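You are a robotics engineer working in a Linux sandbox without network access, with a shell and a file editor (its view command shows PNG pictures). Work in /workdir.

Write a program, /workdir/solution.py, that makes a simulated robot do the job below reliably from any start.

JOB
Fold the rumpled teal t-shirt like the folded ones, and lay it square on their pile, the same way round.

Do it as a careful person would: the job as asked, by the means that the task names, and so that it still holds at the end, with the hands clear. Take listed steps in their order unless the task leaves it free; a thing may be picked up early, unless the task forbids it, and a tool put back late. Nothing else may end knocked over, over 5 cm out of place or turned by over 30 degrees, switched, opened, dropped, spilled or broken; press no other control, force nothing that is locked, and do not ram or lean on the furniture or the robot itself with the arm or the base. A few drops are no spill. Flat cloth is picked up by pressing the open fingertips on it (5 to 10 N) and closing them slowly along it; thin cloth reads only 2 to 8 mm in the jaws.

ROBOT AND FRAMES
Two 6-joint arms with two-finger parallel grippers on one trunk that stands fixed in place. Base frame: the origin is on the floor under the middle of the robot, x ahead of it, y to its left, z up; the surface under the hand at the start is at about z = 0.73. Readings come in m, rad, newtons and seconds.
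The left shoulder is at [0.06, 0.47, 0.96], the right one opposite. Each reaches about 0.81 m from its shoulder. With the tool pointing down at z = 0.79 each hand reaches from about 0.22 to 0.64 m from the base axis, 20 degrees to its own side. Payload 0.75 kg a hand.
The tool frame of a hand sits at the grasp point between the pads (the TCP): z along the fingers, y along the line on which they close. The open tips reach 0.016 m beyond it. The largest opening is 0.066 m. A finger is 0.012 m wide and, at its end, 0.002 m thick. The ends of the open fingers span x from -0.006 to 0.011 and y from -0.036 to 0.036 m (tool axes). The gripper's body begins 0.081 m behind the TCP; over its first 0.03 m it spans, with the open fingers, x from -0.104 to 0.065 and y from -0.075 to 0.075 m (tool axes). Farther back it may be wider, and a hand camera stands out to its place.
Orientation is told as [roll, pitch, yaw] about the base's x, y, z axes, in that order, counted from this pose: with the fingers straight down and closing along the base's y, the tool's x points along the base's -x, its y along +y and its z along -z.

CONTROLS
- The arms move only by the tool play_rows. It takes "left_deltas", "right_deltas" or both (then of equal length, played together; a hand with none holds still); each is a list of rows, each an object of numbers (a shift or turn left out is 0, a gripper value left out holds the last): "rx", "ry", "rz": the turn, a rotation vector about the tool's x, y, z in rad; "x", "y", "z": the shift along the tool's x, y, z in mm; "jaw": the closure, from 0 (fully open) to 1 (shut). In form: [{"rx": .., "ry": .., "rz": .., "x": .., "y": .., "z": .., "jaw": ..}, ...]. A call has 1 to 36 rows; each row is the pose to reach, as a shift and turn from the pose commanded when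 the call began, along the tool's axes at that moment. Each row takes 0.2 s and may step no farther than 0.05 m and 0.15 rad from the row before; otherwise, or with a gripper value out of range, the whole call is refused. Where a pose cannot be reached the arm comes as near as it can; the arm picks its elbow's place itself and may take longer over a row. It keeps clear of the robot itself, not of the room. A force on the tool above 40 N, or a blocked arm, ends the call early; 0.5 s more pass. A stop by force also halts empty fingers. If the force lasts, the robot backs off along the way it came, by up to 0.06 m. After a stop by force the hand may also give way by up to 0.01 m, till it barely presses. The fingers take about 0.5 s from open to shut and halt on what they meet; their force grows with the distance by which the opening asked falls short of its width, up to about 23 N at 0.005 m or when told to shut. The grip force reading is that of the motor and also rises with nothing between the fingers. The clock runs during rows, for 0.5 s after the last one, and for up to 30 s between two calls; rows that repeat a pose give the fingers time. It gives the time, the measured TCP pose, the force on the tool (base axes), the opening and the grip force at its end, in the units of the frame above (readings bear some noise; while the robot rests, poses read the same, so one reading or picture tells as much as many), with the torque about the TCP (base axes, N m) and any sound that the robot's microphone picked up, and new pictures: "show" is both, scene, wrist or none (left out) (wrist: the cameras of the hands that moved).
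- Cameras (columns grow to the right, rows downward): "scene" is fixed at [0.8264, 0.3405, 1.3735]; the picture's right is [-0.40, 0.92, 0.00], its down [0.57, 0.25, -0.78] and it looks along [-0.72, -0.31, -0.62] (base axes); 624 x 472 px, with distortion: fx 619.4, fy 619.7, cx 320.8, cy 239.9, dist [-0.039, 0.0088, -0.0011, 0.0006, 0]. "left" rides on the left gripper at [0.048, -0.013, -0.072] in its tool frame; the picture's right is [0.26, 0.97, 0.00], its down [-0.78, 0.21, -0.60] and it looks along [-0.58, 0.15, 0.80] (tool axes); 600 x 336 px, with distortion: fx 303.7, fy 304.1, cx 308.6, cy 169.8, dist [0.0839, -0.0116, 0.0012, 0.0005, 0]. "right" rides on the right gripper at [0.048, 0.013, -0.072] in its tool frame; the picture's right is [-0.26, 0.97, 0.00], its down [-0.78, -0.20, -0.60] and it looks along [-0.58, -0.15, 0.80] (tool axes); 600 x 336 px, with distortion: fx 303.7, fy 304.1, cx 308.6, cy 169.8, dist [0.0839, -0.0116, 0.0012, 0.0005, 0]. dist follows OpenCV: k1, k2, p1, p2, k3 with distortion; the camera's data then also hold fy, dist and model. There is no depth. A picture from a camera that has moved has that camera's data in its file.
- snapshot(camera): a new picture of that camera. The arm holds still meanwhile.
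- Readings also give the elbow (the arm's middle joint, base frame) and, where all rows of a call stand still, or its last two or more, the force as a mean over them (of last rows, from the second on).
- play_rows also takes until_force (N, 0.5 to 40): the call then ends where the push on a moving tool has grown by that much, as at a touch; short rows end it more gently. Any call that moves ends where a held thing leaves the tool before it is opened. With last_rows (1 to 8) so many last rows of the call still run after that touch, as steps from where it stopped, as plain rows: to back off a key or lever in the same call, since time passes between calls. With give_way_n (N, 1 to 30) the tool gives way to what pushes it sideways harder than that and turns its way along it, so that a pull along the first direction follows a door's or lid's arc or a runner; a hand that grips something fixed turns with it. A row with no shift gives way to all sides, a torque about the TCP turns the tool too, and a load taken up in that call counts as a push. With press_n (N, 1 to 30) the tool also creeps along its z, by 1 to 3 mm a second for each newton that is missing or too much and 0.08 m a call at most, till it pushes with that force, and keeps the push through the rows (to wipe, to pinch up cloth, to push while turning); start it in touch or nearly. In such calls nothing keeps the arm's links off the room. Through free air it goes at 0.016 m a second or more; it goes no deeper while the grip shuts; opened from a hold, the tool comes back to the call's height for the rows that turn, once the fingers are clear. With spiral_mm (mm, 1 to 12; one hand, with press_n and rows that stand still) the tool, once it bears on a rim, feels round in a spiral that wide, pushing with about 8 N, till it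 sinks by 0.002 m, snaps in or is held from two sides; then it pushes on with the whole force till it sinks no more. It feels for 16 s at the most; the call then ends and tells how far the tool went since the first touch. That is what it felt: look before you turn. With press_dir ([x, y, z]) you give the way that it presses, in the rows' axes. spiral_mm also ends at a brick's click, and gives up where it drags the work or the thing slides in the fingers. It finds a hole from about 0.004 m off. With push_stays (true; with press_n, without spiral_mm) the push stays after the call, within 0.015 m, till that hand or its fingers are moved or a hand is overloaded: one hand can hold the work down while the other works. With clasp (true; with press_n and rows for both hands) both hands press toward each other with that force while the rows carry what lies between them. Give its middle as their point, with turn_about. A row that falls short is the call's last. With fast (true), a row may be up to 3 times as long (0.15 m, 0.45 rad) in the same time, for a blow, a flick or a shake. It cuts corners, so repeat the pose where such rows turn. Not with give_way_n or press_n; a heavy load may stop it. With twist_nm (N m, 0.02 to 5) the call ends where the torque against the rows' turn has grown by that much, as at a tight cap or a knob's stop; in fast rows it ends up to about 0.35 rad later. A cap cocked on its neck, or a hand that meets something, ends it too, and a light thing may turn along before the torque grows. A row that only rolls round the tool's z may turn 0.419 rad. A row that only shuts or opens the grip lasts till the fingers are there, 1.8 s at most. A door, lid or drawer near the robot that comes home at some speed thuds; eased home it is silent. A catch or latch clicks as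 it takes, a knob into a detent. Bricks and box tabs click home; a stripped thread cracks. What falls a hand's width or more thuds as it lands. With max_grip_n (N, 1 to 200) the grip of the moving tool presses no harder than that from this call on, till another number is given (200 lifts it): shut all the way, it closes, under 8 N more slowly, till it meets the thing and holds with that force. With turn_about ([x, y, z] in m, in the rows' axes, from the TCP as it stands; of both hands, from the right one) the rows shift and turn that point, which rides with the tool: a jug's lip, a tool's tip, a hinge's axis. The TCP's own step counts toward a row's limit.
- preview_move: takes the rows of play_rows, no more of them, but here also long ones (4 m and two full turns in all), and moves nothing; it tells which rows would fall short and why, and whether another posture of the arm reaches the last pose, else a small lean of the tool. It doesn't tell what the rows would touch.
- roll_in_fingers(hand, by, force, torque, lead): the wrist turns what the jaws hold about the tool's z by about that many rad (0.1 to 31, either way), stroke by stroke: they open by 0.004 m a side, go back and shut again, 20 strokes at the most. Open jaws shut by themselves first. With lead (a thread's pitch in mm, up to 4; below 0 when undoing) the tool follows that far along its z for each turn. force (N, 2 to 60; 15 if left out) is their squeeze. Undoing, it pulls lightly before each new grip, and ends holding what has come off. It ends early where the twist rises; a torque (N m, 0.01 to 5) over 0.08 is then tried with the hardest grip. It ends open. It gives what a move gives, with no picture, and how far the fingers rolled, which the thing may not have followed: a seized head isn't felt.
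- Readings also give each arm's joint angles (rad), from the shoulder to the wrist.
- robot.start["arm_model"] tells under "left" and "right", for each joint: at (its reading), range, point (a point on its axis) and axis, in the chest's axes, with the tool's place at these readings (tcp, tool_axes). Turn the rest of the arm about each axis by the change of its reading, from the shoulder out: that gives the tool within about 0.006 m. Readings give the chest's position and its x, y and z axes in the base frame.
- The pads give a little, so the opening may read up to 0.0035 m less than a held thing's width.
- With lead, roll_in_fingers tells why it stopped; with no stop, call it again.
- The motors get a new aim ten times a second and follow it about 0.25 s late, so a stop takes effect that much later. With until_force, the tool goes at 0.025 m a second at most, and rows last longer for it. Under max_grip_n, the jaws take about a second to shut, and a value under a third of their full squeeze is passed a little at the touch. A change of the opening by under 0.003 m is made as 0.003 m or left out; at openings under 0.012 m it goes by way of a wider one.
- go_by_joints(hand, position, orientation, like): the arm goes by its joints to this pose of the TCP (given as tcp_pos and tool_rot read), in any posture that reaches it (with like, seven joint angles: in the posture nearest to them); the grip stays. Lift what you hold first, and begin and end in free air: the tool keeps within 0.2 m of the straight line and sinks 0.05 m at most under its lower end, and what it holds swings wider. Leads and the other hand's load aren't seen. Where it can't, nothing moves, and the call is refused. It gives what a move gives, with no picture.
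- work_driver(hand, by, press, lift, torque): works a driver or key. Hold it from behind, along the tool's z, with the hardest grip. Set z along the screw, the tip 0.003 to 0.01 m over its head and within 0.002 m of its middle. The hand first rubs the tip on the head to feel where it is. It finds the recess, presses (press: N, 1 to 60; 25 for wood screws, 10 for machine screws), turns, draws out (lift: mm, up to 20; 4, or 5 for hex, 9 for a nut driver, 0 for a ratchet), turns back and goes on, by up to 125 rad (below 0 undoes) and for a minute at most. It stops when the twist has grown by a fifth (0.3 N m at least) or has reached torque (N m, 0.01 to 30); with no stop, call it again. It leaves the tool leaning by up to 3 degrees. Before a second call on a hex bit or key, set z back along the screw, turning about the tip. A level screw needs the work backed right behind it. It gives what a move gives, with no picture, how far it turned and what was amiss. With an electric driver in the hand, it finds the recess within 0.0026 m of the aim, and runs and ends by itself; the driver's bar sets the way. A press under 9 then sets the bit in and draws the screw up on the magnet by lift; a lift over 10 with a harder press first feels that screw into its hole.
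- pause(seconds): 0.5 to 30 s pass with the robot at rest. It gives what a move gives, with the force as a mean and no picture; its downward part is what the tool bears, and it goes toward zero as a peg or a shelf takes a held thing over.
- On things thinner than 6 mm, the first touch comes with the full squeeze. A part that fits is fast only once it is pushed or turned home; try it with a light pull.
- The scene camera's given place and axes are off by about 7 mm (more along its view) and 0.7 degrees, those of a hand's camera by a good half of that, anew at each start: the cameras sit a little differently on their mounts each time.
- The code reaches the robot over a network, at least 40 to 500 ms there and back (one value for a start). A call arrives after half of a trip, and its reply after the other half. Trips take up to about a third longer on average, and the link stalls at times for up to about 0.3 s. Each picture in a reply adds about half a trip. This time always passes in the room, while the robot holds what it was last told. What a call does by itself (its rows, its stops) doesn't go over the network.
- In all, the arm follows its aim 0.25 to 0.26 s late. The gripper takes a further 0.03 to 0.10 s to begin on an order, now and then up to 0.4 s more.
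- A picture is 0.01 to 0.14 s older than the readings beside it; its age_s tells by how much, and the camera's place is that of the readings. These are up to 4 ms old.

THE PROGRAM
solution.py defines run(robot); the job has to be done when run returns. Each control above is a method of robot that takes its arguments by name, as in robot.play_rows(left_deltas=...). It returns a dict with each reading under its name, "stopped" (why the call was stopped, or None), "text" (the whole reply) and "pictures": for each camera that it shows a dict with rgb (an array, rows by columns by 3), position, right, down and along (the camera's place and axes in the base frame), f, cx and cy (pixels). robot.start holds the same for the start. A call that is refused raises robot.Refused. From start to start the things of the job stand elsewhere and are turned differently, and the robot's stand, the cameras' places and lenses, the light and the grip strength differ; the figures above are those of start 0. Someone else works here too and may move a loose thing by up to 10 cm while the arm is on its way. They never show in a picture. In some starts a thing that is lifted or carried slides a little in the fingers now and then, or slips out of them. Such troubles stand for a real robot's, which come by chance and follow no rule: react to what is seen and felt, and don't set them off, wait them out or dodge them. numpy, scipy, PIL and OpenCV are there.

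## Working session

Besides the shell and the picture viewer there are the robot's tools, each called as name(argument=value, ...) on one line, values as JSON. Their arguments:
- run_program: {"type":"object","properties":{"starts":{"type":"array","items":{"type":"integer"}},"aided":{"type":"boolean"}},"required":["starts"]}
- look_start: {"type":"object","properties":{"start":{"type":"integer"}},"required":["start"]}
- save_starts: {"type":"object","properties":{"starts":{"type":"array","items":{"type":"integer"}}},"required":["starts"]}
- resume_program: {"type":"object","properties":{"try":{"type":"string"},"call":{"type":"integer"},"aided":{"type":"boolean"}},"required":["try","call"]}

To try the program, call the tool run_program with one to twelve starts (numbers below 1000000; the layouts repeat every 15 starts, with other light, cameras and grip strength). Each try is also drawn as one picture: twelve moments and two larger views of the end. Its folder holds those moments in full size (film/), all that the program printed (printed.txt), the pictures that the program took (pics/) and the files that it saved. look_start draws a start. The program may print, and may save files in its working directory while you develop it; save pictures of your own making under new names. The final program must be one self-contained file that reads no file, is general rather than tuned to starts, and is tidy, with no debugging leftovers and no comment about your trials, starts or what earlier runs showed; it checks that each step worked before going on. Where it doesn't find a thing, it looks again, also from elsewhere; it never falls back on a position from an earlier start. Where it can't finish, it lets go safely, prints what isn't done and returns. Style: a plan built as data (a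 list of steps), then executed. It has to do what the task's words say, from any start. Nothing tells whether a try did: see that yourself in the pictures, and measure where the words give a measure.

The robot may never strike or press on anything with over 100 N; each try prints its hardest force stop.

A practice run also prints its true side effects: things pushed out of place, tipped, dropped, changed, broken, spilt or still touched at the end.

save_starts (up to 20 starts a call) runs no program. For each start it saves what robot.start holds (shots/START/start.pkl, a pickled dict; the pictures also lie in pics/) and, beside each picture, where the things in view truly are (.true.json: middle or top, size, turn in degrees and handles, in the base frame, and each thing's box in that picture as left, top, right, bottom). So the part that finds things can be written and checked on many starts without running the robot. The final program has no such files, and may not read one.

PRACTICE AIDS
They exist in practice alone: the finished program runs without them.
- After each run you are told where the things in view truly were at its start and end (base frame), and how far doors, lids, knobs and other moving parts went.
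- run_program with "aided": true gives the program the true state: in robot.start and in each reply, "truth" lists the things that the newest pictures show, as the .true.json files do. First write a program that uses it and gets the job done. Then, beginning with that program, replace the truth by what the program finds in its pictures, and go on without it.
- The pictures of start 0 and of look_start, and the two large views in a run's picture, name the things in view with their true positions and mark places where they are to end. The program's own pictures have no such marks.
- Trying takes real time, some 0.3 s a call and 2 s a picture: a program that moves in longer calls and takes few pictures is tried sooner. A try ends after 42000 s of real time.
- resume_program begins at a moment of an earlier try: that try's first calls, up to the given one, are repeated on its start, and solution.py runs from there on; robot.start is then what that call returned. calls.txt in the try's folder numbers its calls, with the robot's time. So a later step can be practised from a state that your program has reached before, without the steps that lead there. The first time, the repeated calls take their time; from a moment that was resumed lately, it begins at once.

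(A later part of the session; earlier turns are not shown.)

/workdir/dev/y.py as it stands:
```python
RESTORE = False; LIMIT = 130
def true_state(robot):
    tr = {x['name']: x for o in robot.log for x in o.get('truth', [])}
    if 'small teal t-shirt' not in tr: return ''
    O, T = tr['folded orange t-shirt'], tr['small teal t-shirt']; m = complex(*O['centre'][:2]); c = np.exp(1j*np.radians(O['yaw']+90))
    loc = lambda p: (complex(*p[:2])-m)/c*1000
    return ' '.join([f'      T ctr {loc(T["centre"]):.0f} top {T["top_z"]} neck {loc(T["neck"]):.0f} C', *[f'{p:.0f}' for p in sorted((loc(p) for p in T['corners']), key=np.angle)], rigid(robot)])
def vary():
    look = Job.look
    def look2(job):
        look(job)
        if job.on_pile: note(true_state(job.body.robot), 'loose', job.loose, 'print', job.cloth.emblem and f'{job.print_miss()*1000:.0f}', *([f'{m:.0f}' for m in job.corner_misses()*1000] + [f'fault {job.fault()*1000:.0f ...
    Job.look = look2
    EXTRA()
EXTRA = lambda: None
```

```bash
cd /workdir; cat src/p5_job.py
```

```text
# ---------------------------------------------------------------- the job

def mirrored(*points):
    return np.r_[points, np.conj(points)]


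STRING = Drape(0.0, [(0.5, 0.53), (0.36, 0.39), (0.04, 0.06), (0.0, 0.025)], mirrored(0.02j, 0.25 + 0.07j, 0.48 + 0.03j))
SHAKE = Drape(0.44, [(0.34, 0.33), (0.29, 0.22), (0.0, 0.025)], mirrored(0.22j, 0.27 + 0.17j))
FLATTEN = Drape(0.29, [(0.16, 0.48), (0.36, 0.47), (0.36, 0.47), (0.33, 0.35), (0.04, 0.05), (0.0, 0.02)],
                mirrored(-0.025 + 0.16j, 0.33 + 0.19j, 0.44 + 0.1j))
# The rows for each leg of FLATTEN: it swings the shirt out beyond the hands' reach before it is drawn flat.
FLING = (2, 2, 1, 9, 2)
HALVE = Drape(None, [(0.24, 0.255), (0.03, 0.05), (0.0, 0.025)], mirrored(-0.025 + 0.11j, 0.135j, 0.1 + 0.145j, 0.2 + 0.11j))
HALF_OUTLINE = mirrored(-0.02, -0.02 + 0.08j, -0.02 + 0.16j, 0.06 + 0.195j, 0.12 + 0.22j, 0.15 + 0.18j, 0.18 + 0.14j, 0.215 + 0.06j, 0.21)
STACK = Drape(None, [(0.28, 0.295), (0.14, 0.15), (0.04, 0.05), (0.0, 0.022)], None, 0.25)
TUCK = Drape(None, [(0.108, 0.155), (0.108, 0.155), (0.04, 0.05), (0.0, 0.022)], None, 0.06)

# How cloth is pinched: the opening, how far below the surface the fingertips are sent, and the least
# that the jaws read when they hold enough layers.
Grip = namedtuple("Grip", "opening depth thickness")
TIP_GRIP, HEM_GRIP = Grip(0.04, -0.001, 0.001), Grip(0.035, 0.004, 0.001)
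SIDE_GRIP, STACK_GRIP, TUCK_GRIP = Grip(0.042, 0.006, 0.0024), Grip(0.054, 0.008, 0.0042), Grip(0.043, 0.005, 0.0024)
FOLD_GRIP = Grip(0.054, -0.005, 0.0048)

# Counted outward from the pile's side: the line at which the first side is taken, with the shirt in the middle, and
# where it is let go; the same for the second side, which is taken where it lies. The first fold rolls inward then.
STACK_TAKE, STACK_LEAVE, TUCK_TAKE, TUCK_LEAVE = -0.022, 0.001, -0.043, -0.013
# How far from its ends the halved shirt is taken, the span that results, and how much shorter the side folds make it.
END_INSET, FOLD_SPAN, SHRINKAGE = 0.022, 0.162, 0.01
# The folds draw the shirt's collar in and bulge at its other end, so it is set down this far toward the
# pile's collar and turned by this angle.
STACK_AHEAD, STACK_SKEW = 0.014, 0.03
# The rounded edges of a shirt on the pile make it look this much smaller all round.
ROUNDING = 0.006
# The most that is allowed for errors of sight when the folded shirt is judged.
SLACK = 0.01
HEM_INSET, FOLD_STRETCH, LONGEST_SPAN, MOST_EFFORT = 0.001, 0.009, 0.5, 45
# A hand that presses down slides away from its shoulder by this share of the way that it is held back.
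SPLAY = 0.6
TAUT_FORCE, SLIDE_EFFORT, MOST_SLIDES = 14, 10, 12
# How far the pile may be turned while the shirt is folded onto it.
SLANTS = np.radians(np.arange(-60, 76, 15))


def shifted(poses, shift):
    return {arm: Pose(pose.position + shift, pose.axes) for arm, pose in poses.items()}


def parted(poses, shift):
    """The left hand shifted this way and the right hand the other."""
    return {arm: Pose(pose.position + at(arm.side * shift, 0.0), pose.axes) for arm, pose in poses.items()}


def crush(clearance):
    """Grows from 0 as cloth lies closer to the board than this."""
    return excess((0.024 - clearance) / 0.007) + excess((0.052 - clearance) / 0.035)


def ring(middle, radius):
    return middle + radius * np.exp(0.25j * np.pi * np.arange(8))


class Job:
    """What the robot knows of the table, and the steps and tests that PLAN is made of."""

    def __init__(self, robot):
        self.body = Body(robot)
        self.arms = self.body.arms
        self.samples = {}
        self.table = self.pile = self.home = self.board = self.board_home = None
        self.cloth = self.hem = self.front = self.half = self.package = None
        self.tops, self.shunned, self.fetched = [], [], []
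        self.on_pile = self.tucked = self.pile_moved = False
        self.loose = self.slack = 0
        self.widest = SHAKE.span

    # -------------------------------------------------------- looking

    def travel(self, poses, opening, show=None):
        """Bring hands to these poses through free air; a hand that is not needed, or might meet the other, rests first."""
        gaps = [gap({arm: by_joints(arm, arm.goal, pose, share) for arm, pose in poses.items()}) for share in np.linspace(0, 1, 9)]
        close = min(gaps) < min(0.2, gaps[0], gaps[-1])
        rests = {arm: posture(arm, *OVERVIEWS[-1]) for arm in self.arms if close or arm not in poses}
        rests = {arm: rest for arm, rest in rests.items() if rows_needed(arm.goal, rest) > 0.5}
        stopped = (rests and self.body.move(Way(rests), between=by_joints)
                   or self.body.move(Way(poses, opening), Way(poses), between=by_joints, show=show))
        if stopped:
            raise Setback(stopped)

    def view_from(self, poses):
        self.travel(poses, JAW_SPAN, "wrist")
        views = self.body.views()
        self.samples.update((view.arm, view) for view in views)
        return views

    def views_from(self, postures):
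        return [view for numbers in postures for view in self.view_from({arm: posture(arm, *numbers) for arm in self.arms})]

    def close_views(self, points, z, count, earlier=()):
        arm, views = min(self.arms, key=lambda arm: abs(flat(arm.shoulder) - points.mean())), list(earlier)
        for _ in range(count):
            views += self.view_from({arm: vantage(self.samples[arm], points, z, views)})
        return views

    def survey(self):
        """Calibrate the arms and find the table and the pile; a second round looks from other places."""
        views = []
        for offset in (0, (-0.02, 0.03, -0.01, 0.15, 0.05, -0.05)):
            views += self.views_from(np.add(SURVEY, offset))
            for arm in self.arms:
                mask_fingers(arm, views)
            table = find_table(views) if len(calibrate(self.arms, views)) >= 10 else None
            near = None if table is None else spot_pile(views, table)
            if near is not None:
                for arm in self.arms:
                    arm.walls = far_edges(table)
                self.measure_pile(near)
                self.table = table
                return
        raise Setback("the table or the pile cannot be made out")

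    def measure_pile(self, near):
        """Find the pile and its board close to a point: by its orange shirt, or by the teal one once that covers it."""
        views = []
        for radius in (0.14, 0.19, 0.24):
            views = self.close_views(ring(near, radius), TABLE_Z + 0.06, 2 if views else 3, views)
            pile = self.pile_under_shirt(views) if self.on_pile else find_pile(views, near, self.pile and self.pile.collar)
            if pile:
                board = find_board(views, pile)
                guess = carried(self.board, self.pile, pile) if self.board else pile._replace(width=BOARD_WIDTH, length=BOARD_LENGTH)
                self.pile, self.board = pile, board or guess
                if board:
                    break
        if not pile:
            raise Setback("the pile cannot be made out")
        if not self.on_pile:
            self.tops.append(pile.top)
            self.pile = pile._replace(top=np.median(self.tops))
        if not (self.pile_moved or self.on_pile):
            self.home, self.board_home = self.pile, self.board

    def pile_under_shirt(self, views):
        cloth = Cloth(views, self.cloth.z)
        package = cloth.folded(self.pile.collar) if cloth.whole else None
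        if package is None:
            return None
        pile = carried(self.pile, self.package, package)
        self.cloth, self.package = cloth, package
        return pile

    def look(self):
        """Find the shirt and work out how it lies."""
        if self.table is None:
            self.survey()
        self.hem = self.front = self.half = self.package = None
        if self.on_pile:
            self.look_on_pile()
        if not self.on_pile:
            self.look_on_table()

    def look_on_pile(self):
        views = []
        for radius in (0.16, 0.21):
            views = self.close_views(ring(self.pile.middle, radius), self.pile.top, 2 if views else 3, views)
            self.cloth = Cloth(views, self.pile.top + 0.018)
            if self.cloth.whole and self.cloth.emblem is not None:
                break
        board = self.tucked and self.loose and find_board(views, self.pile)
        if board and abs(board.middle - self.board.middle) > 0.007:
            self.pile, self.board = carried(self.pile, self.board, board), board
        self.on_pile = self.cloth.area > 0 and (self.cloth.inside(ring(self.pile.middle, 0.06)) > 0).any()
        self.package = self.cloth.folded(self.pile.collar) if self.on_pile else None

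    def look_on_table(self):
        views = []
        for postures in (OVERVIEWS, [numbers for numbers in SURVEY if numbers not in OVERVIEWS]):
            views += self.views_from(postures)
            self.cloth = Cloth(views)
            if self.cloth.whole:
                break
        if self.cloth.area < 0.008:
            raise Setback("the shirt cannot be found")
        if self.cloth.area < 0.055:
            self.cloth = Cloth(views, TABLE_Z + 0.02)
        elif self.cloth.area < 0.095:
            self.half = Cloth(views, TABLE_Z + 0.01).front(SHIRT_LENGTH / 2 + 0.01)
        if self.is_pile_home():
            self.hem, self.front = self.cloth.hem(), self.cloth.front(SHIRT_LENGTH)

    def room(self):
        """How far each cell of ROOM_GRID lies inside the table's edge and clear of the pile and its way home."""
        return np.min([self.table] + [beyond(board, ROOM_GRID.points) - 0.025 for board in self.lane(self.home) + [self.board]]
                      + [-0.03 - wall.beyond(ROOM_GRID.points) for wall in self.body.left.walls], 0)

    # -------------------------------------------------------- tests

    @property
    def width(self):
        return self.pile.width + 2 * ROUNDING

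    @property
    def length(self):
        return self.pile.length + 2 * ROUNDING

    @property
    def fold_line(self):
        """How far from its middle the shirt's first side is folded."""
        return self.width / 2 + STACK_TAKE

    def is_pile_home(self):
        return all(abs(now.middle - home.middle) < 0.033 and abs(np.angle(now.collar / home.collar)) < 0.3
                   for now, home in ((self.pile, self.home), (self.board, self.board_home)))

    def is_at_hand(self):
        return not self.on_pile and self.is_pile_home() and self.pinch_effort(*self.cloth.tips(0.024), LOOSE) < 20

    def shows_hem(self):
        return self.hem is not None

    def lies_face_up(self):
        return self.front is not None

    def is_halved(self):
        half = self.half
        return (half is not None and abs(half.length - SHRINKAGE - self.length) < 0.02 and half.bow < 0.012
                and ((half.cloth.outline - half.neck) / half.way).real.max() < 0.018)

    def print_miss(self):
        """How far the print lies from its place on the pile: toward the collar + i * toward the pile's left."""
        return (self.cloth.emblem - self.pile.middle) / self.pile.collar - (self.length / 2 - NECK_TO_PRINT)

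    def corner_misses(self):
        """The same for the folded shirt's corners, those of the collar's end first."""
        return (corners_of(self.package) - corners_of(self.pile._replace(width=self.width, length=self.length))) / self.pile.collar

    def fault(self):
        """By how much the folded shirt fails the worst of its measures: size, edges, and what sticks out."""
        package, misses = self.package, self.corner_misses()
        return max(abs(package.width - self.width) - 0.021, abs(package.length - self.length) - 0.025,
                   np.abs(misses.imag).max() - 0.026, np.abs(misses.real).max() - 0.029,
                   beyond(package, self.cloth.outline).max() - 0.015)

    def is_on_top(self):
        """Whether the shirt lies on the pile, within reach of both hands, with the print about in its place."""
        return self.on_pile and self.loose and self.cloth.emblem is not None and abs(self.print_miss()) < 0.08

    def is_ready_to_stack(self):
        return self.is_on_top() or (self.is_halved() and self.next_draw() is None)

    def is_half_stacked(self):
        """Whether the shirt lies on the pile with one side folded under and the print still over toward that side."""
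        if not self.is_on_top():
            return False
        miss, collar = self.print_miss(), self.pile.collar
        folded = self.cloth.reach(self.cloth.emblem + collar * np.linspace(-0.04, 0.08, 13), -1j * self.loose * collar)
        return (abs(miss.real) < 0.05 and -self.loose * miss.imag > (0.02 if self.tucked else -0.01)
                and np.abs(folded - self.fold_line).max() < 0.045)

    def is_stacked(self):
        """Whether the shirt lies folded and square on the pile; a slight fault is let be where it is hard to mend."""
        if self.package is None or not self.tucked:
            return False
        if not self.loose:
            return self.fault() < 1.6 * SLACK
        return (self.is_on_top() and abs(self.print_miss()) < 0.04
                and (self.fault() < self.slack or (self.fault() < SLACK and self.stack_move().effort > MOST_EFFORT / 2)))

    def is_done(self):
        return self.is_stacked() and self.is_pile_home()

    # -------------------------------------------------------- handling cloth

    def pinch(self, move, grip):
        """Press the open fingertips on the cloth and close them along it; a hand that gets too little goes deeper."""
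        if move.effort > MOST_EFFORT:
            raise OutOfReach("the hands cannot do that from here")
        body = self.body
        poses = {arm: Pose(pose.position + 0.008 * abs(pose.axes[2, 0]) * UP, pose.axes) for arm, pose in move.poses[0].items()}
        self.travel(shifted(poses, 0.14 * UP), grip.opening)
        if body.move(Way(shifted(poses, 0.035 * UP), rows=4), show="wrist") or not all([arm.settle() for arm in poses]):
            raise Setback("the hands cannot get at the shirt")
        if not self.on_pile and self.cloth.has_moved(body.views()):
            raise Setback("the shirt has been moved")
        lacking = poses
        for depth in grip.depth + np.array([0.0, 0.004, 0.008]):
            down = {arm: Pose(pose.position + at(SPLAY * (depth + 0.003) * unit(flat(arm.shoulder - pose.position)), -depth), pose.axes)
                    for arm, pose in lacking.items()}
            stopped = body.move(Way(shifted(lacking, 0.008 * UP), grip.opening), Way(down, rows=2), Way(down), Way(down, 0.0))
            if stopped or any(arm.width > 0.6 * grip.opening for arm in lacking):
                body.move(Way({arm: arm.goal for arm in lacking}, 0.0))
            lacking = {arm: pose for arm, pose in lacking.items() if not grip.thickness <= arm.width < 0.6 * grip.opening}
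            if not lacking:
                return
< truncated lines 296-408 >
...Lift the shirt by the corners of its hem and lay it down with the print on top."""
        def afterwards(place):
            return self.pinch_effort(place(0.2 + 0.145j), place(0.2 - 0.145j))

        way, emblem = unit(self.hem[-1] - self.hem[0]), self.cloth.emblem
        first, last = self.hem[0] + way * (0.014 + 1j * HEM_INSET), self.hem[-1] + way * (-0.014 + 1j * HEM_INSET)
        face_up = emblem is not None and ((emblem - first) / way).imag > 0.18 and self.cloth.reach(emblem, 1j * way) > 0.08
        move = cheapest(plan_drape(self.arms, self.room(), pinch, FLATTEN, np.sign((pinch.line / way).real) * (-1 if face_up else 1),
                                   afterwards) for pinch in self.takes(first, last))
        self.perform(move, HEM_GRIP, fling=FLING)

    def halve(self):
        """Lift the shirt across its middle and lay it down on its lower half, clear of the pile's way."""
        def afterwards(place):
            return self.onward(place, *self.stations).min(-1)

        front = self.front
        sides = (front.place(front.length - self.length + 1j * side * (front.half_width(side) - 0.014)) for side in (1, -1))
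        self.perform(cheapest(plan_drape(self.arms, self.room(), pinch, HALVE._replace(span=pinch.span + FOLD_STRETCH),
                                         np.sign((1j * front.way / pinch.line).real), afterwards)
                              for pinch in self.takes(*sides)), SIDE_GRIP)

    def stack_holds(self, pile, side, hand, span, ahead=0.0):
        """The holds with which a halved shirt, taken by the fold line of one side, is laid on a pile.

        `hand` is 1 if the left hand has the collar's end, else -1. The shirt is laid so far to that side
        that the other fold line comes to lie where it can be pinched.
        """
        middle = pile.middle + pile.collar * (ahead + 1j * side * (self.width / 2 + STACK_LEAVE))
        line = hand * pile.collar * np.exp(1j * side * STACK_SKEW)
        return drape_holds(STACK._replace(span=span + FOLD_STRETCH), middle, line, side * hand, pile.top)

    def tuck_holds(self, pile, side, hand, span, ahead=0.0):
        """The holds with which the side that hangs over a pile's edge is folded under."""
        middle = pile.middle + pile.collar * (ahead + 1j * side * (self.width / 2 + TUCK_LEAVE))
        return drape_holds(TUCK._replace(span=span + FOLD_STRETCH), middle, hand * pile.collar, side * hand, pile.top)

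    def key_holds(self, pile):
        """The first and last holds of both folds onto a pile, for each first side and hand that may be used."""
        return {(side, hand): self.tuck_holds(pile, -side, hand, FOLD_SPAN)[::-3] + self.stack_holds(pile, side, hand, FOLD_SPAN)[::3]
                for side in (1, -1) for hand in (1, -1)}

    def stack_efforts(self, pile):
        return {key: effort(self.arms, holds, ALOFT, pile) for key, holds in self.key_holds(pile).items()}

    def onward(self, place, goals, costs):
        """How hard it is to draw the pile to each goal and fold a halved shirt onto it there.

        `place` gives the points of one or more such shirts on the table, `costs` are the goals' stack_efforts.
        """
        way, efforts = place(1) - place(0), []
        for (side, hand), cost in costs.items():
            pinch = Hold(place(0.1 + 1j * side * self.fold_line), TABLE_Z, hand * way, FOLD_SPAN)
            efforts.append(np.add.outer(effort(self.arms, [pinch], WRY), cost)
                           + 0.5 * swing_between(np.asarray(pinch.line)[..., None], hand * goals.collar) ** 2)
        outline = np.array([place(point) for point in HALF_OUTLINE])[..., None]
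        clearance = reduce(np.minimum, (beyond(board, point) for board in self.lane(goals) for point in outline))
        return np.min(efforts, 0) + crush(clearance) + 12 * slide_length(self.pile, goals, self.rim_side)

    def stack_move(self):
        pile, half, moves = self.pile, self.half, []
        for side in [-self.loose] if self.on_pile else (1, -1):
            if self.on_pile:
                ends = self.cloth.fold_ends(pile.collar, side, END_INSET)
                middle, way, floor = self.cloth.emblem + pile.collar * (NECK_TO_PRINT - self.length / 2), pile.collar, pile.top
            else:
                ends = half.cloth.ends(half.way, side * self.fold_line, END_INSET)
                middle, way, floor = half.place(half.length / 2), half.way, TABLE_Z
            for hand, pinch in zip((-1, 1), pinches(*ends, floor)):
                holds = self.stack_holds(pile, side, hand, pinch.span, ((pinch.middle - middle) / way).real + STACK_AHEAD)
                move = plan_move(self.arms, lifting(pinch, holds[0], STACK.clear), holds, pile=pile)
                afterwards = effort(self.arms, self.tuck_holds(pile, -side, hand, pinch.span)[::-1], ALOFT, pile)
                moves.append(move._replace(drawback=afterwards + crossing(pinch)))
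        return cheapest(moves)

    def stack(self):
        """Lift the halved shirt by one side's fold line and draw it onto the pile, so that this side folds under.

        A shirt that lies badly on the pile is lifted by the same fold again; the other side then falls open.
        """
        move = self.stack_move()
        self.slack = min(self.slack + self.tucked * SLACK / 3, SLACK)
        self.pinch(move, FOLD_GRIP if self.on_pile else STACK_GRIP)
        self.on_pile, self.tucked = True, False
        self.loose = -np.sign(((move.holds[-1].middle - self.pile.middle) / self.pile.collar).imag)
        self.carry(move)

    def tuck(self):
        """Lift the side that hangs over the pile's edge by its fold line and lay it down folded under.

        The fingertips keep off the pile's rounded edges, by which they would push its top shirt about.
        """
        pile, side, moves = self.pile, self.loose, []
        emblem = (self.cloth.emblem - pile.middle) / pile.collar
        offset = min(self.width / 2 + 0.003, self.width / 2 + TUCK_TAKE - side * emblem.imag)
        ends = (self.cloth.ends(pile.collar, side * offset, END_INSET) - pile.middle) / pile.collar
        ends = np.clip(ends.real, 0.026 - self.length / 2, self.length / 2 - 0.036) + 1j * ends.imag
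        ahead = ends.real.mean() + np.clip(self.length / 2 - NECK_TO_PRINT + 0.004 - emblem.real, -0.015, 0.015)
        for hand, pinch in zip((-1, 1), pinches(*pile.middle + pile.collar * ends, pile.top)):
            holds = self.tuck_holds(pile, side, hand, pinch.span, ahead)
            moves.append(plan_move(self.arms, lifting(pinch, holds[0], TUCK.clear), holds, pile=pile))
        move = cheapest(moves)
        self.pinch(move, TUCK_GRIP)
        self.tucked = True
        self.carry(move)

    # -------------------------------------------------------- steps with the pile

    @cached_property
    def rim_side(self):
        """The side of the pile that faces the middle of the table."""
        return np.sign(((ROOM_GRID.points[self.table > 0].mean() - self.home.middle) / self.home.collar).imag)

    @cached_property
    def rim_reach(self):
        return RimReach(self.arms)

    @cached_property
    def stations(self):
        """Places at which both hands can fold a shirt onto the pile, and their stack_efforts: for each way
        that the pile may be turned, those nearest to its home."""
        home, cells = self.home, ROOM_GRID.points[::5, ::5][self.table[::5, ::5] > self.home.length / 2 + 0.01]
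        goals = home._replace(middle=cells + np.zeros((len(SLANTS), 1)), collar=home.collar * np.exp(1j * SLANTS)[:, None] + 0 * cells)
        far = np.min([stretch(self.arms, holds) for holds in self.key_holds(goals).values()], 0)
        rows = np.arange(len(SLANTS))[:, None]
        goals = some(goals, (np.argsort(excess(far - 4) + np.abs(cells - home.middle))[:, :60] + rows * len(cells)).ravel())
        costs = self.stack_efforts(goals._replace(middle=goals.middle + 0.01 * unit(home.middle - goals.middle)))
        merits = np.min(list(costs.values()), 0) + 150 * np.abs(goals.middle - home.middle)
        best = (np.argsort(merits.reshape(-1, 60))[:, :20] + rows * 60).ravel()
        return some(goals, best), {key: cost[best] for key, cost in costs.items()}

    def lane(self, goal):
        """The places that the board passes as it takes the pile to a goal."""
        board, goal = self.board, carried(self.board, self.pile, goal)
        return [goal._replace(middle=goal.middle + share * (board.middle - goal.middle),
                              collar=goal.collar * (board.collar / goal.collar) ** share) for share in (0, 0.2, 0.4, 0.7)]

    def next_slide(self, goal, gain=0.0, cloth=()):
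        """The slide that takes the board on toward a goal, keeping it on the table and off these points of cloth,
        and the hand's move for it; None if the board is close enough."""
        def hindrance(boards, points):
            clearance = reduce(np.minimum, (beyond(boards, point) for point in cloth), np.inf)
            nearest = boards.middle.real - (np.abs(boards.collar.real) * BOARD_LENGTH + np.abs(boards.collar.imag) * BOARD_WIDTH) / 2
            return (excess((brink - ROOM_GRID.sample(self.table, boards.middle)) / 0.01) + crush(clearance)
                    + excess((STAND_FRONT + 0.055 - nearest) / 0.01)
                    + excess((0.02 - ROOM_GRID.sample(self.table, points)) / 0.02).sum(0)
                    + sum(4 * np.exp(-np.abs((points[0] - first) / 0.03) ** 2 - np.abs((points[1] - last) / 0.1) ** 2)
                          for first, last in self.shunned))

        brink, options = min(0.11, ROOM_GRID.sample(self.table, self.board_home.middle)), []
        for slide in islice(iter(partial(first_slide, self.rim_reach, self.board, goal, gain, self.rim_side, hindrance), None), 5):
            options.append((slide, cheapest(poking(arm, slide) for arm in self.arms)))
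            if options[-1][1].effort < SLIDE_EFFORT:
                break
            self.shunned.append(slide.points)
        return min(options, key=lambda option: option[1].effort, default=None)

    def next_draw(self):
        """The slide toward the best station for the halved shirt; None if the pile lies about as well already."""
        goals, costs = self.stations
        efforts = self.onward(self.half.place, goals, costs)
        gain = self.onward(self.half.place, self.pile, self.stack_efforts(self.pile)).min() - efforts.min()
        goal = carried(self.board, self.pile, some(goals, efforts.argmin()))
        return self.next_slide(goal, gain / 2, self.cloth.outline[::8]) if gain > 2 else None

    def next_return(self):
        """The slide toward home; if the shirts have shifted on the board, each makes up for half of that."""
        home, under = self.board_home, carried(self.board, self.pile, self.home)
        return self.next_slide(home._replace(middle=(home.middle + under.middle) / 2, collar=unit(home.collar + under.collar)))

    def slide(self, slide, move):
        """Press a fingertip down and take the board along; a slide that hardly moves it is shunned from then on."""
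        body, start, touch, (above, first, last, away) = self.body, self.board, slide.touch, move.poses
        arm, aside = next(iter(first)), at(-0.015 * slide.inwards[0], 0.0)
        self.travel(above, 0.0)
        if (body.move(Way(shifted(first, aside + 0.012 * UP), rows=10), Way(shifted(first, 0.5 * aside + 0.008 * UP)))
                or not arm.settle() or body.move(Way(shifted(first, 0.005 * UP)), Way(first))):
            self.shunned.append(slide.points)
            raise Setback("the hand cannot get at the board")
        self.pile_moved = True
        body.move(Way(first, rows=8), Way(last, rows=int(abs(slide.points[1] - slide.points[0]) / touch.step) + 1),
                  press_n=touch.force, press_dir=(-arm.command.axes[2]).tolist())
        rest = {arm: arm.pose()}
        away = shifted(rest, away[arm].position - last[arm].position)
        body.move(Way(shifted(away, -0.09 * UP)), Way(shifted(away, 0.03 * UP)), Way(away, rows=2))
        arm.stay()
        self.measure_pile(slide.board.middle)
        if slide_length(start, self.board, self.rim_side) < 0.25 * slide_length(start, slide.board, self.rim_side):
            self.shunned.append(slide.points)

    def move_pile(self, next_slide):
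        self.measure_pile(self.pile.middle)
        for slide in islice(iter(next_slide, None), MOST_SLIDES):
            self.slide(*slide)

    def draw_pile(self):
        self.move_pile(self.next_draw)

    def return_pile(self):
        self.loose = 0
        self.move_pile(self.next_return)


# ---------------------------------------------------------------- the plan

# A step is skipped when its result, or that of a later one, shows. It is given up for an earlier one after so many tries.
Step = namedtuple("Step", "name act done tries")

PLAN = [
    Step("bring the shirt within reach of both hands", Job.fetch, Job.is_at_hand, np.inf),
    Step("string it out if shaking did not help", Job.string_out, Job.is_at_hand, 3),
    Step("shake it out until its hem shows", Job.shake_out, Job.shows_hem, 1),
    Step("lay it flat and face up", Job.lay_flat, Job.lies_face_up, 3),
    Step("fold it in half", Job.halve, Job.is_halved, 2),
    Step("draw the pile within reach of both hands", Job.draw_pile, Job.is_ready_to_stack, 4),
    Step("lay it on the pile with one side folded under", Job.stack, Job.is_half_stacked, 3),
    Step("fold the other side under", Job.tuck, Job.is_stacked, 3),
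    Step("slide the pile back to its place", Job.return_pile, Job.is_done, np.inf),
]
MOST_STEPS = 28


def execute(job, plan):
    """Look, then take the step after the furthest one whose result shows; returns the steps that are left."""
    left, tries = plan, np.zeros(len(plan))
    for _ in range(MOST_STEPS):
        number = 0
        try:
            job.look()
            ready = [0] + [k + 1 for k, step in enumerate(plan) if step.done(job)]
            left = plan[ready[-1]:]
            if not left:
                break
            number = max((k for k in ready if tries[k] < plan[k].tries), default=0)
            print(plan[number].name)
            plan[number].act(job)
            tries[number] += 1
            tries[number + 1:] = 0
        except (Setback, job.body.robot.Refused) as setback:
            print(f"  setback: {setback}")
            tries[number] += np.inf if isinstance(setback, OutOfReach) else 0.5
            job.withdraw()
    return left


def run(robot):
    job = Job(robot)
    left = execute(job, PLAN)
    try:
        if left and job.pile_moved and not job.is_pile_home():
            job.return_pile()
        job.travel({arm: posture(arm, *OVERVIEWS[-1]) for arm in job.arms}, JAW_SPAN)
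    except (Setback, robot.Refused) as setback:
        print(f"  setback: {setback}")
        job.withdraw()
    print("Not done: " + "; ".join(step.name for step in left) if left else "Done: the shirt lies folded on the pile.")
```

```bash
cd /workdir; sed -n 290,412p src/p5_job.py; bash dev/mk.sh x7.py y.py; python -c "import solution"
```

```text
            stopped = body.move(Way(shifted(lacking, 0.008 * UP), grip.opening), Way(down, rows=2), Way(down), Way(down, 0.0))
            if stopped or any(arm.width > 0.6 * grip.opening for arm in lacking):
                body.move(Way({arm: arm.goal for arm in lacking}, 0.0))
            lacking = {arm: pose for arm, pose in lacking.items() if not grip.thickness <= arm.width < 0.6 * grip.opening}
            if not lacking:
                return
        if not all(0.001 <= arm.width < 0.6 * grip.opening for arm in lacking):
            raise Setback("a pinch came up empty")

    def let_go(self, arms, away=0j):
        """Open the hands where they are, then take them up."""
        poses = {arm: arm.goal for arm in arms}
        if self.body.move(Way(poses, 0.03), Way(shifted(poses, at(away, 0.025)), rows=2), Way(shifted(poses, at(away, 0.14)))):
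            self.body.move(Way({arm: Pose(arm.goal.position + 0.1 * UP, arm.goal.axes) for arm in arms}, 0.03))

    def withdraw(self):
        """Open and raise whichever hand is down at the table."""
        low = [arm for arm in self.arms if arm.pose().position[2] < TABLE_Z + 0.13]
        if low:
            self.let_go(low)

    def pull_taut(self, poses, line, most):
        """Part the hands until the cloth between them pulls; returns how far each went."""
        self.body.move(Way(parted(poses, 0.015 * line), rows=2))
        self.body.move(Way(parted(poses, most * line)), until_force=TAUT_FORCE)
        return np.mean([arm.side * (flat(arm.goal.position - pose.position) / line).real for arm, pose in poses.items()]) * line

    def put_back(self, poses):
        """Go back along a lift that was cut short, and let go where it began."""
        reached = np.argmin([sum(rows_needed(arm.goal, pose) for arm, pose in stop.items()) for stop in poses])
        self.body.move(*map(Way, poses[1:reached][::-1]), Way(shifted(poses[0], 0.02 * UP)))
        self.let_go(poses[0])

    def carry(self, move, spread=0.0, fling=None):
        """Lift the pinched cloth, lay it down and let go. While it hangs, it may be spread by up to so much."""
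        poses, last = move.poses, move.holds[-1]
        stopped = self.body.move(*map(Way, poses[1:move.hang + 1]))
        if stopped:
            self.put_back(poses[:move.hang + 1])
            raise Setback(stopped)
        if spread > 0.03:
            gained = self.pull_taut(poses[move.hang], last.line, spread / 2)
            poses = [parted(stop, gained) for stop in poses]
        if fling:
            stopped = self.body.move(*(Way(stop, rows=rows) for stop, rows in zip(poses[move.hang + 1:], fling)), fast=True)
        else:
            stopped = self.body.move(*map(Way, poses[move.hang + 1:]))
        if stopped:
            self.body.move(Way(poses[-1]))
        slipped = any(arm.width < 0.0008 for arm in poses[0])
        self.let_go(poses[0], 0.015 * unit(last.middle - move.holds[-2].middle))
        if slipped:
            raise Setback("the shirt slipped out")

    def perform(self, move, grip, **manner):
        self.pinch(move, grip)
        self.carry(move, **manner)

    def pinch_effort(self, first, second, leans=ROUGH):
        return np.min([effort(self.arms, [hold], leans) for hold in pinches(first, second)], 0)

    def takes(self, first, second, leans=FINE):
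        """The ways of pinching two points that are not much harder than the easiest."""
        holds = pinches(first, second)
        efforts = [effort(self.arms, [hold], leans) for hold in holds]
        return [hold for hold, own in zip(holds, efforts) if own < min(efforts) + 4]

    # -------------------------------------------------------- steps with the shirt

    def fetch(self):
        """Drag the shirt to where both hands can take it: by one end if it can be, and not twice by the same spot."""
        if not (self.on_pile or self.is_pile_home()):
            return self.return_pile()
        places = ROOM_GRID.points[::6, ::6][self.room()[::6, ::6] > 0.05]
        tips, floor = ([self.pile.middle] * 2, self.pile.top) if self.on_pile else (self.cloth.tips(0.024), TABLE_Z)
        moves = []
        for arm in self.arms:
            for spot in tips + [self.cloth.nearest(flat(arm.shoulder) + 0.3)] * (not self.on_pile):
                other = max(tips, key=lambda tip: abs(tip - spot))
                apart = np.abs(other - places)
                costs = (self.pinch_effort(places, places + unit(other - places) * np.clip(apart, 0.3, SHAKE.span))
                         + excess((0.38 - apart) / 0.03) + 5 * np.abs(places - spot))
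                best = np.argmin(costs + excess((np.abs(places - flat(arm.shoulder)) - 0.64) / 0.02))
                holds = [Hold(spot + share * (places[best] - spot), z, unit(places[best] - spot))
                         for share, z in ((0, floor), (0.1, floor + 0.08), (0.5, floor + 0.12), (1, TABLE_Z + 0.025))]
                drawback = min(costs[best], 20) + 12 * (spot not in tips) + 12 * sum(abs(spot - old) < 0.02 for old in self.fetched)
                moves.append(plan_move([arm], holds[:2], holds[2:], LOOSE)._replace(drawback=drawback))
        move = cheapest(moves)
        self.fetched.append(move.holds[0].middle)
        self.perform(move, TIP_GRIP)

    def string_out(self):
        """Hang the shirt by one end and lay it out in a line, then by the end that hung lowest."""
        def afterwards(place):
            return self.pinch_effort(place(0.02), place(0.46))

        held = self.cloth.middle
        for again in (False, True):
            if again:
                self.look()
            tip = max(self.cloth.tips(0.018), key=lambda tip: abs(tip - held))
            arm = min(self.arms, key=lambda arm: abs(tip - flat(arm.shoulder)))
            move = cheapest(plan_drape([arm], self.room(), Hold(tip, TABLE_Z, 1j), STRING, trail, afterwards, LOOSE) for trail in (1, -1))
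            self.perform(move, TIP_GRIP)
            held = move.holds[-1].middle
        self.widest = LONGEST_SPAN

    def shake_out(self):
        """Lift the shirt by its two furthest tips, pull it taut and lay it down again."""
        def afterwards(place):
            return self.pinch_effort(place(0.25 + 0.145j), place(0.25 - 0.145j))

        tips = self.cloth.tips(0.024)
        drape = SHAKE._replace(span=max(abs(tips[0] - tips[1]), 0.28))
        move = cheapest(plan_drape(self.arms, self.room(), pinch, drape, 1, afterwards, LOOSE) for pinch in self.takes(*tips, LOOSE))
        self.perform(move, TIP_GRIP, spread=self.widest - drape.span)

    def lay_flat(self):
        """Lift the shirt by the corners of its hem and lay it down with the print on top."""
        def afterwards(place):
            return self.pinch_effort(place(0.2 + 0.145j), place(0.2 - 0.145j))

        way, emblem = unit(self.hem[-1] - self.hem[0]), self.cloth.emblem
```

run_program(starts=[165,166,167,168,169,170,171,172,174,178,179,184], aided=true)

```text
start 165: the program ran to its end; ended at 710 s after 183 calls; force stops 0; side effects: none; picture: runs/040_start165/film.png
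truly, at the start (base frame, m): small teal t-shirt middle [0.417, 0.136, 0.762], its own corners (two of the hem, then the upper outer ends) [[0.346, 0.1, 0.731], [0.409, 0.137, 0.731], [0.502, 0.066, 0.731], [0.335, 0.184, 0.731]], the middle of its top edge [0.503, 0.15, 0.735], 20% lying open
truly, at the end (base frame, m): small teal t-shirt middle [0.784, -0.246, 0.79], its own corners (two of the hem, then the upper outer ends) [[0.81, -0.159, 0.781], [0.876, -0.207, 0.786], [0.794, -0.206, 0.78], [0.776, -0.215, 0.785]], the middle of its top edge [0.847, -0.149, 0.78], 31% lying open
truly, parts that move: coffee mill drawer slides from 0 (shut) to 70 (open) mm: -0 at the start, -0 to -0 on the way, -0 at the end
shake_out lay_flat halve draw_pile stack tuck return_pile Done: the sh

start 166: the program ran to its end; ended at 506 s after 125 calls; force stops 0; side effects: none; picture: runs/040_start166/film.png
truly, at the start (base frame, m): small teal t-shirt middle [0.434, 0.141, 0.762], its own corners (two of the hem, then the upper outer ends) [[0.355, 0.149, 0.731], [0.428, 0.145, 0.731], [0.468, 0.035, 0.731], [0.392, 0.225, 0.731]], the middle of its top edge [0.514, 0.105, 0.735], 21% lying open; folded orange t-shirt middle [0.421, -0.362, 0.769], turned -91.0 degrees; folded yellow t-shirt middle [0.431, -0.36, 0.748], turned -94.0 degrees; linen board middle [0.426, -0.357, 0.734], turned -92.0 degrees
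truly, at the end (base frame, m): small teal t-shirt middle [0.419, -0.353, 0.793], its own corners (two of the hem, then the upper outer ends) [[0.5, -0.327, 0.781], [0.493, -0.381, 0.783], [0.447, -0.32, 0.784], [0.453, -0.312, 0.783]], the middle of its top edge [0.534, -0.36, 0.781], 29% lying open
truly, parts that move: coffee mill drawer slides from 0 (shut) to 70 (open) mm: -0 at the start, -0 to -0 on the way, -0 at the end
shake_out lay_flat halve draw_pile stack tuck return_pile Done: the sh

start 167: the program ran to its end; ended at 624 s after 141 calls; force stops 0; side effects: none; picture: runs/040_start167/film.png
truly, at the start (base frame, m): small teal t-shirt middle [0.329, -0.015, 0.762], its own corners (two of the hem, then the upper outer ends) [[0.251, -0.007, 0.731], [0.323, -0.011, 0.731], [0.362, -0.121, 0.731], [0.288, 0.07, 0.731]], the middle of its top edge [0.408, -0.051, 0.735], 21% lying open; folded orange t-shirt middle [0.37, -0.51, 0.769], turned -89.0 degrees; folded yellow t-shirt middle [0.38, -0.506, 0.748], turned -91.0 degrees; linen board middle [0.375, -0.505, 0.734], turned -90.0 degrees
truly, at the end (base frame, m): small teal t-shirt middle [0.36, -0.515, 0.792], its own corners (two of the hem, then the upper outer ends) [[0.449, -0.479, 0.788], [0.433, -0.541, 0.781], [0.379, -0.489, 0.78], [0.386, -0.474, 0.78]], the middle of its top edge [0.474, -0.503, 0.781], 29% lying open
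shake_out lay_flat halve draw_pile stack tuck return_pile Done: the sh

start 168: the program ran to its end; ended at 571 s after 149 calls; force stops 0; side effects: none; picture: runs/040_start168/film.png
truly, at the start (base frame, m): small teal t-shirt middle [0.379, 0.023, 0.762], its own corners (two of the hem, then the upper outer ends) [[0.301, 0.007, 0.731], [0.371, 0.025, 0.731], [0.442, -0.068, 0.731], [0.313, 0.091, 0.731]], the middle of its top edge [0.465, 0.012, 0.735], 21% lying open; folded orange t-shirt middle [0.409, -0.518, 0.769], turned -89.0 degrees; folded yellow t-shirt middle [0.419, -0.514, 0.748], turned -91.0 degrees; linen board middle [0.414, -0.513, 0.734], turned -90.0 degrees
truly, at the end (base frame, m): small teal t-shirt middle [0.402, -0.535, 0.794], its own corners (two of the hem, then the upper outer ends) [[0.449, -0.485, 0.788], [0.482, -0.557, 0.781], [0.417, -0.502, 0.78], [0.444, -0.473, 0.793]], the middle of its top edge [0.516, -0.554, 0.78], 29% lying open
shake_out lay_flat halve draw_pile stack tuck return_pile Done: the sh

start 169: the program ran to its end; ended at 1070 s after 292 calls; force stops 0; side effects: pile board was pushed out of place; picture: runs/040_start169/film.png
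truly, at the start (base frame, m): small teal t-shirt middle [0.448, -0.013, 0.762], its own corners (two of the hem, then the upper outer ends) [[0.386, -0.063, 0.731], [0.441, -0.014, 0.731], [0.546, -0.064, 0.731], [0.359, 0.017, 0.731]], the middle of its top edge [0.529, 0.017, 0.735], 21% lying open
truly, at the end (base frame, m): small teal t-shirt middle [0.857, -0.295, 0.791], its own corners (two of the hem, then the upper outer ends) [[0.945, -0.265, 0.79], [0.929, -0.337, 0.781], [0.857, -0.28, 0.787], [0.893, -0.289, 0.793]], the middle of its top edge [0.976, -0.327, 0.779], 32% lying open
truly, parts that move: coffee mill drawer slides from 0 (shut) to 70 (open) mm: -0 at the start, -0 to -0 on the way, -0 at the end; pepper mill crank turns from 0 (shut) to 360 (open) degrees: 0 at the start, 0 to 0 on the way, 0 at the end
shake_out lay_flat halve draw_pile stack tuck return_pile return_pile return_pile return_pile return_pile return_pile return_pile return_pile return_pile return_pile fetch setback: the return_pile fetch setback: the fetch setback: the fetch setback: the return_pile fetch setback: the fetch setback: the fetch setback: the fetch setback: the return_pile fetch setback: the Not done: fe

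start 170: the program ran to its end; ended at 680 s after 157 calls; force stops 0; side effects: none; picture: runs/040_start170/film.png
truly, at the start (base frame, m): small teal t-shirt middle [0.391, 0.019, 0.762], its own corners (two of the hem, then the upper outer ends) [[0.316, -0.006, 0.731], [0.384, 0.02, 0.731], [0.465, -0.064, 0.731], [0.319, 0.079, 0.731]], the middle of its top edge [0.478, 0.018, 0.735], 21% lying open; folded orange t-shirt middle [0.378, -0.513, 0.769], turned -88.0 degrees; folded yellow t-shirt middle [0.388, -0.508, 0.748], turned -91.0 degrees; linen board middle [0.383, -0.508, 0.734], turned -89.0 degrees
truly, at the end (base frame, m): small teal t-shirt middle [0.365, -0.52, 0.795], its own corners (two of the hem, then the upper outer ends) [[0.398, -0.445, 0.781], [0.433, -0.557, 0.79], [0.401, -0.493, 0.78], [0.391, -0.464, 0.792]], the middle of its top edge [0.482, -0.511, 0.781], 31% lying open
truly, parts that move: coffee mill drawer slides from 0 (shut) to 70 (open) mm: -0 at the start, -0 to -0 on the way, -0 at the end
shake_out lay_flat halve draw_pile stack tuck return_pile Done: the sh

start 171: the program ran to its end; ended at 727 s after 183 calls; force stops 0; side effects: none; picture: runs/040_start171/film.png
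truly, at the start (base frame, m): small teal t-shirt middle [0.402, 0.015, 0.762], its own corners (two of the hem, then the upper outer ends) [[0.325, 0.035, 0.731], [0.396, 0.02, 0.731], [0.419, -0.094, 0.731], [0.373, 0.105, 0.731]], the middle of its top edge [0.475, -0.032, 0.735], 21% lying open; folded orange t-shirt middle [0.381, -0.511, 0.769], turned -91.0 degrees; folded yellow t-shirt middle [0.391, -0.509, 0.748], turned -94.0 degrees; linen board middle [0.386, -0.507, 0.734], turned -92.0 degrees
truly, at the end (base frame, m): small teal t-shirt middle [0.379, -0.526, 0.793], its own corners (two of the hem, then the upper outer ends) [[0.462, -0.503, 0.781], [0.435, -0.555, 0.792], [0.389, -0.486, 0.78], [0.415, -0.507, 0.789]], the middle of its top edge [0.494, -0.544, 0.78], 29% lying open
shake_out lay_flat halve draw_pile stack tuck return_pile Done: the sh

start 172: the program ran to its end; ended at 668 s after 165 calls; force stops 0; side effects: none; picture: runs/040_start172/film.png
truly, at the start (base frame, m): small teal t-shirt middle [0.47, -0.016, 0.762], its own corners (two of the hem, then the upper outer ends) [[0.445, -0.091, 0.731], [0.464, -0.021, 0.731], [0.58, -0.005, 0.731], [0.378, -0.039, 0.731]], the middle of its top edge [0.521, 0.054, 0.735], 21% lying open
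truly, at the end (base frame, m): small teal t-shirt middle [0.782, -0.379, 0.795], its own corners (two of the hem, then the upper outer ends) [[0.836, -0.3, 0.781], [0.86, -0.425, 0.781], [0.835, -0.423, 0.785], [0.802, -0.378, 0.785]], the middle of its top edge [0.88, -0.313, 0.78], 28% lying open
truly, parts that move: coffee mill drawer slides from 0 (shut) to 70 (open) mm: -0 at the start, -0 to -0 on the way, -0 at the end; pepper mill crank turns from 0 (shut) to 360 (open) degrees: 0 at the start, 0 to 0 on the way, 0 at the end
shake_out lay_flat lay_flat halve draw_pile stack tuck return_pile Done: the sh

start 174: the program ran to its end; ended at 600 s after 164 calls; force stops 0; side effects: none; picture: runs/040_start174/film.png
truly, at the start (base frame, m): small teal t-shirt middle [0.415, 0.014, 0.762], its own corners (two of the hem, then the upper outer ends) [[0.336, 0.024, 0.731], [0.409, 0.018, 0.731], [0.445, -0.093, 0.731], [0.375, 0.1, 0.731]], the middle of its top edge [0.493, -0.024, 0.735], 21% lying open; folded orange t-shirt middle [0.374, -0.509, 0.769], turned -94.0 degrees; folded yellow t-shirt middle [0.384, -0.51, 0.748], turned -96.0 degrees; linen board middle [0.38, -0.505, 0.734], turned -95.0 degrees
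truly, at the end (base frame, m): small teal t-shirt middle [0.362, -0.519, 0.792], its own corners (two of the hem, then the upper outer ends) [[0.441, -0.502, 0.782], [0.447, -0.536, 0.781], [0.386, -0.482, 0.78], [0.383, -0.502, 0.785]], the middle of its top edge [0.479, -0.525, 0.781], 30% lying open
truly, parts that move: coffee mill drawer slides from 0 (shut) to 70 (open) mm: -0 at the start, -0 to -0 on the way, -0 at the end
shake_out lay_flat halve draw_pile stack tuck return_pile Done: the sh

start 178: the program ran to its end; ended at 539 s after 138 calls; force stops 0; side effects: none; picture: runs/040_start178/film.png
truly, at the start (base frame, m): small teal t-shirt middle [0.343, 0.196, 0.762], its own corners (two of the hem, then the upper outer ends) [[0.263, 0.198, 0.731], [0.336, 0.2, 0.731], [0.384, 0.094, 0.731], [0.294, 0.277, 0.731]], the middle of its top edge [0.425, 0.167, 0.735], 21% lying open; folded orange t-shirt middle [0.379, -0.308, 0.769], turned -90.0 degrees; folded yellow t-shirt middle [0.389, -0.305, 0.748], turned -93.0 degrees; linen board middle [0.384, -0.304, 0.734], turned -91.0 degrees
truly, at the end (base frame, m): small teal t-shirt middle [0.376, -0.312, 0.794], its own corners (two of the hem, then the upper outer ends) [[0.403, -0.266, 0.781], [0.461, -0.326, 0.781], [0.38, -0.311, 0.79], [0.42, -0.255, 0.78]], the middle of its top edge [0.495, -0.297, 0.781], 30% lying open
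truly, parts that move: coffee mill drawer slides from 0 (shut) to 70 (open) mm: -0 at the start, -0 to -0 on the way, -0 at the end; pepper mill crank turns from 0 (shut) to 360 (open) degrees: 0 at the start, 0 to 0 on the way, 0 at the end
shake_out lay_flat halve draw_pile stack tuck return_pile Done: the sh

start 179: the program ran to its end; ended at 646 s after 168 calls; force stops 0; side effects: none; picture: runs/040_start179/film.png
truly, at the start (base frame, m): small teal t-shirt middle [0.448, -0.113, 0.762], its own corners (two of the hem, then the upper outer ends) [[0.377, -0.147, 0.731], [0.441, -0.113, 0.731], [0.531, -0.186, 0.731], [0.368, -0.063, 0.731]], the middle of its top edge [0.534, -0.102, 0.735], 21% lying open; folded orange t-shirt middle [0.423, -0.559, 0.769], turned -90.0 degrees; folded yellow t-shirt middle [0.433, -0.557, 0.748], turned -93.0 degrees; linen board middle [0.428, -0.555, 0.734], turned -91.0 degrees
truly, at the end (base frame, m): small teal t-shirt middle [0.41, -0.577, 0.794], its own corners (two of the hem, then the upper outer ends) [[0.399, -0.498, 0.781], [0.481, -0.588, 0.786], [0.418, -0.567, 0.797], [0.464, -0.537, 0.78]], the middle of its top edge [0.539, -0.576, 0.779], 30% lying open
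truly, parts that move: pepper mill crank turns from 0 (shut) to 360 (open) degrees: 0 at the start, 0 to 0 on the way, 0 at the end
shake_out lay_flat halve draw_pile stack tuck return_pile Done: the sh

start 184: the program ran to its end; ended at 783 s after 207 calls; force stops 1, the hardest at 40 N; side effects: none; picture: runs/040_start184/film.png
truly, at the start (base frame, m): small teal t-shirt middle [0.448, -0.013, 0.762], its own corners (two of the hem, then the upper outer ends) [[0.386, -0.063, 0.731], [0.441, -0.014, 0.731], [0.546, -0.064, 0.731], [0.359, 0.017, 0.731]], the middle of its top edge [0.529, 0.017, 0.735], 21% lying open
truly, at the end (base frame, m): small teal t-shirt middle [0.791, -0.362, 0.793], its own corners (two of the hem, then the upper outer ends) [[0.809, -0.309, 0.799], [0.86, -0.32, 0.79], [0.794, -0.332, 0.786], [0.761, -0.299, 0.786]], the middle of its top edge [0.873, -0.273, 0.781], 31% lying open
truly, parts that move: coffee mill drawer slides from 0 (shut) to 70 (open) mm: -0 at the start, -0 to -0 on the way, -0 at the end; pepper mill crank turns from 0 (shut) to 360 (open) degrees: 0 at the start, 0 to 0 on the way, 0 at the end
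shake_out lay_flat halve draw_pile stack tuck return_pile Done: the sh
```

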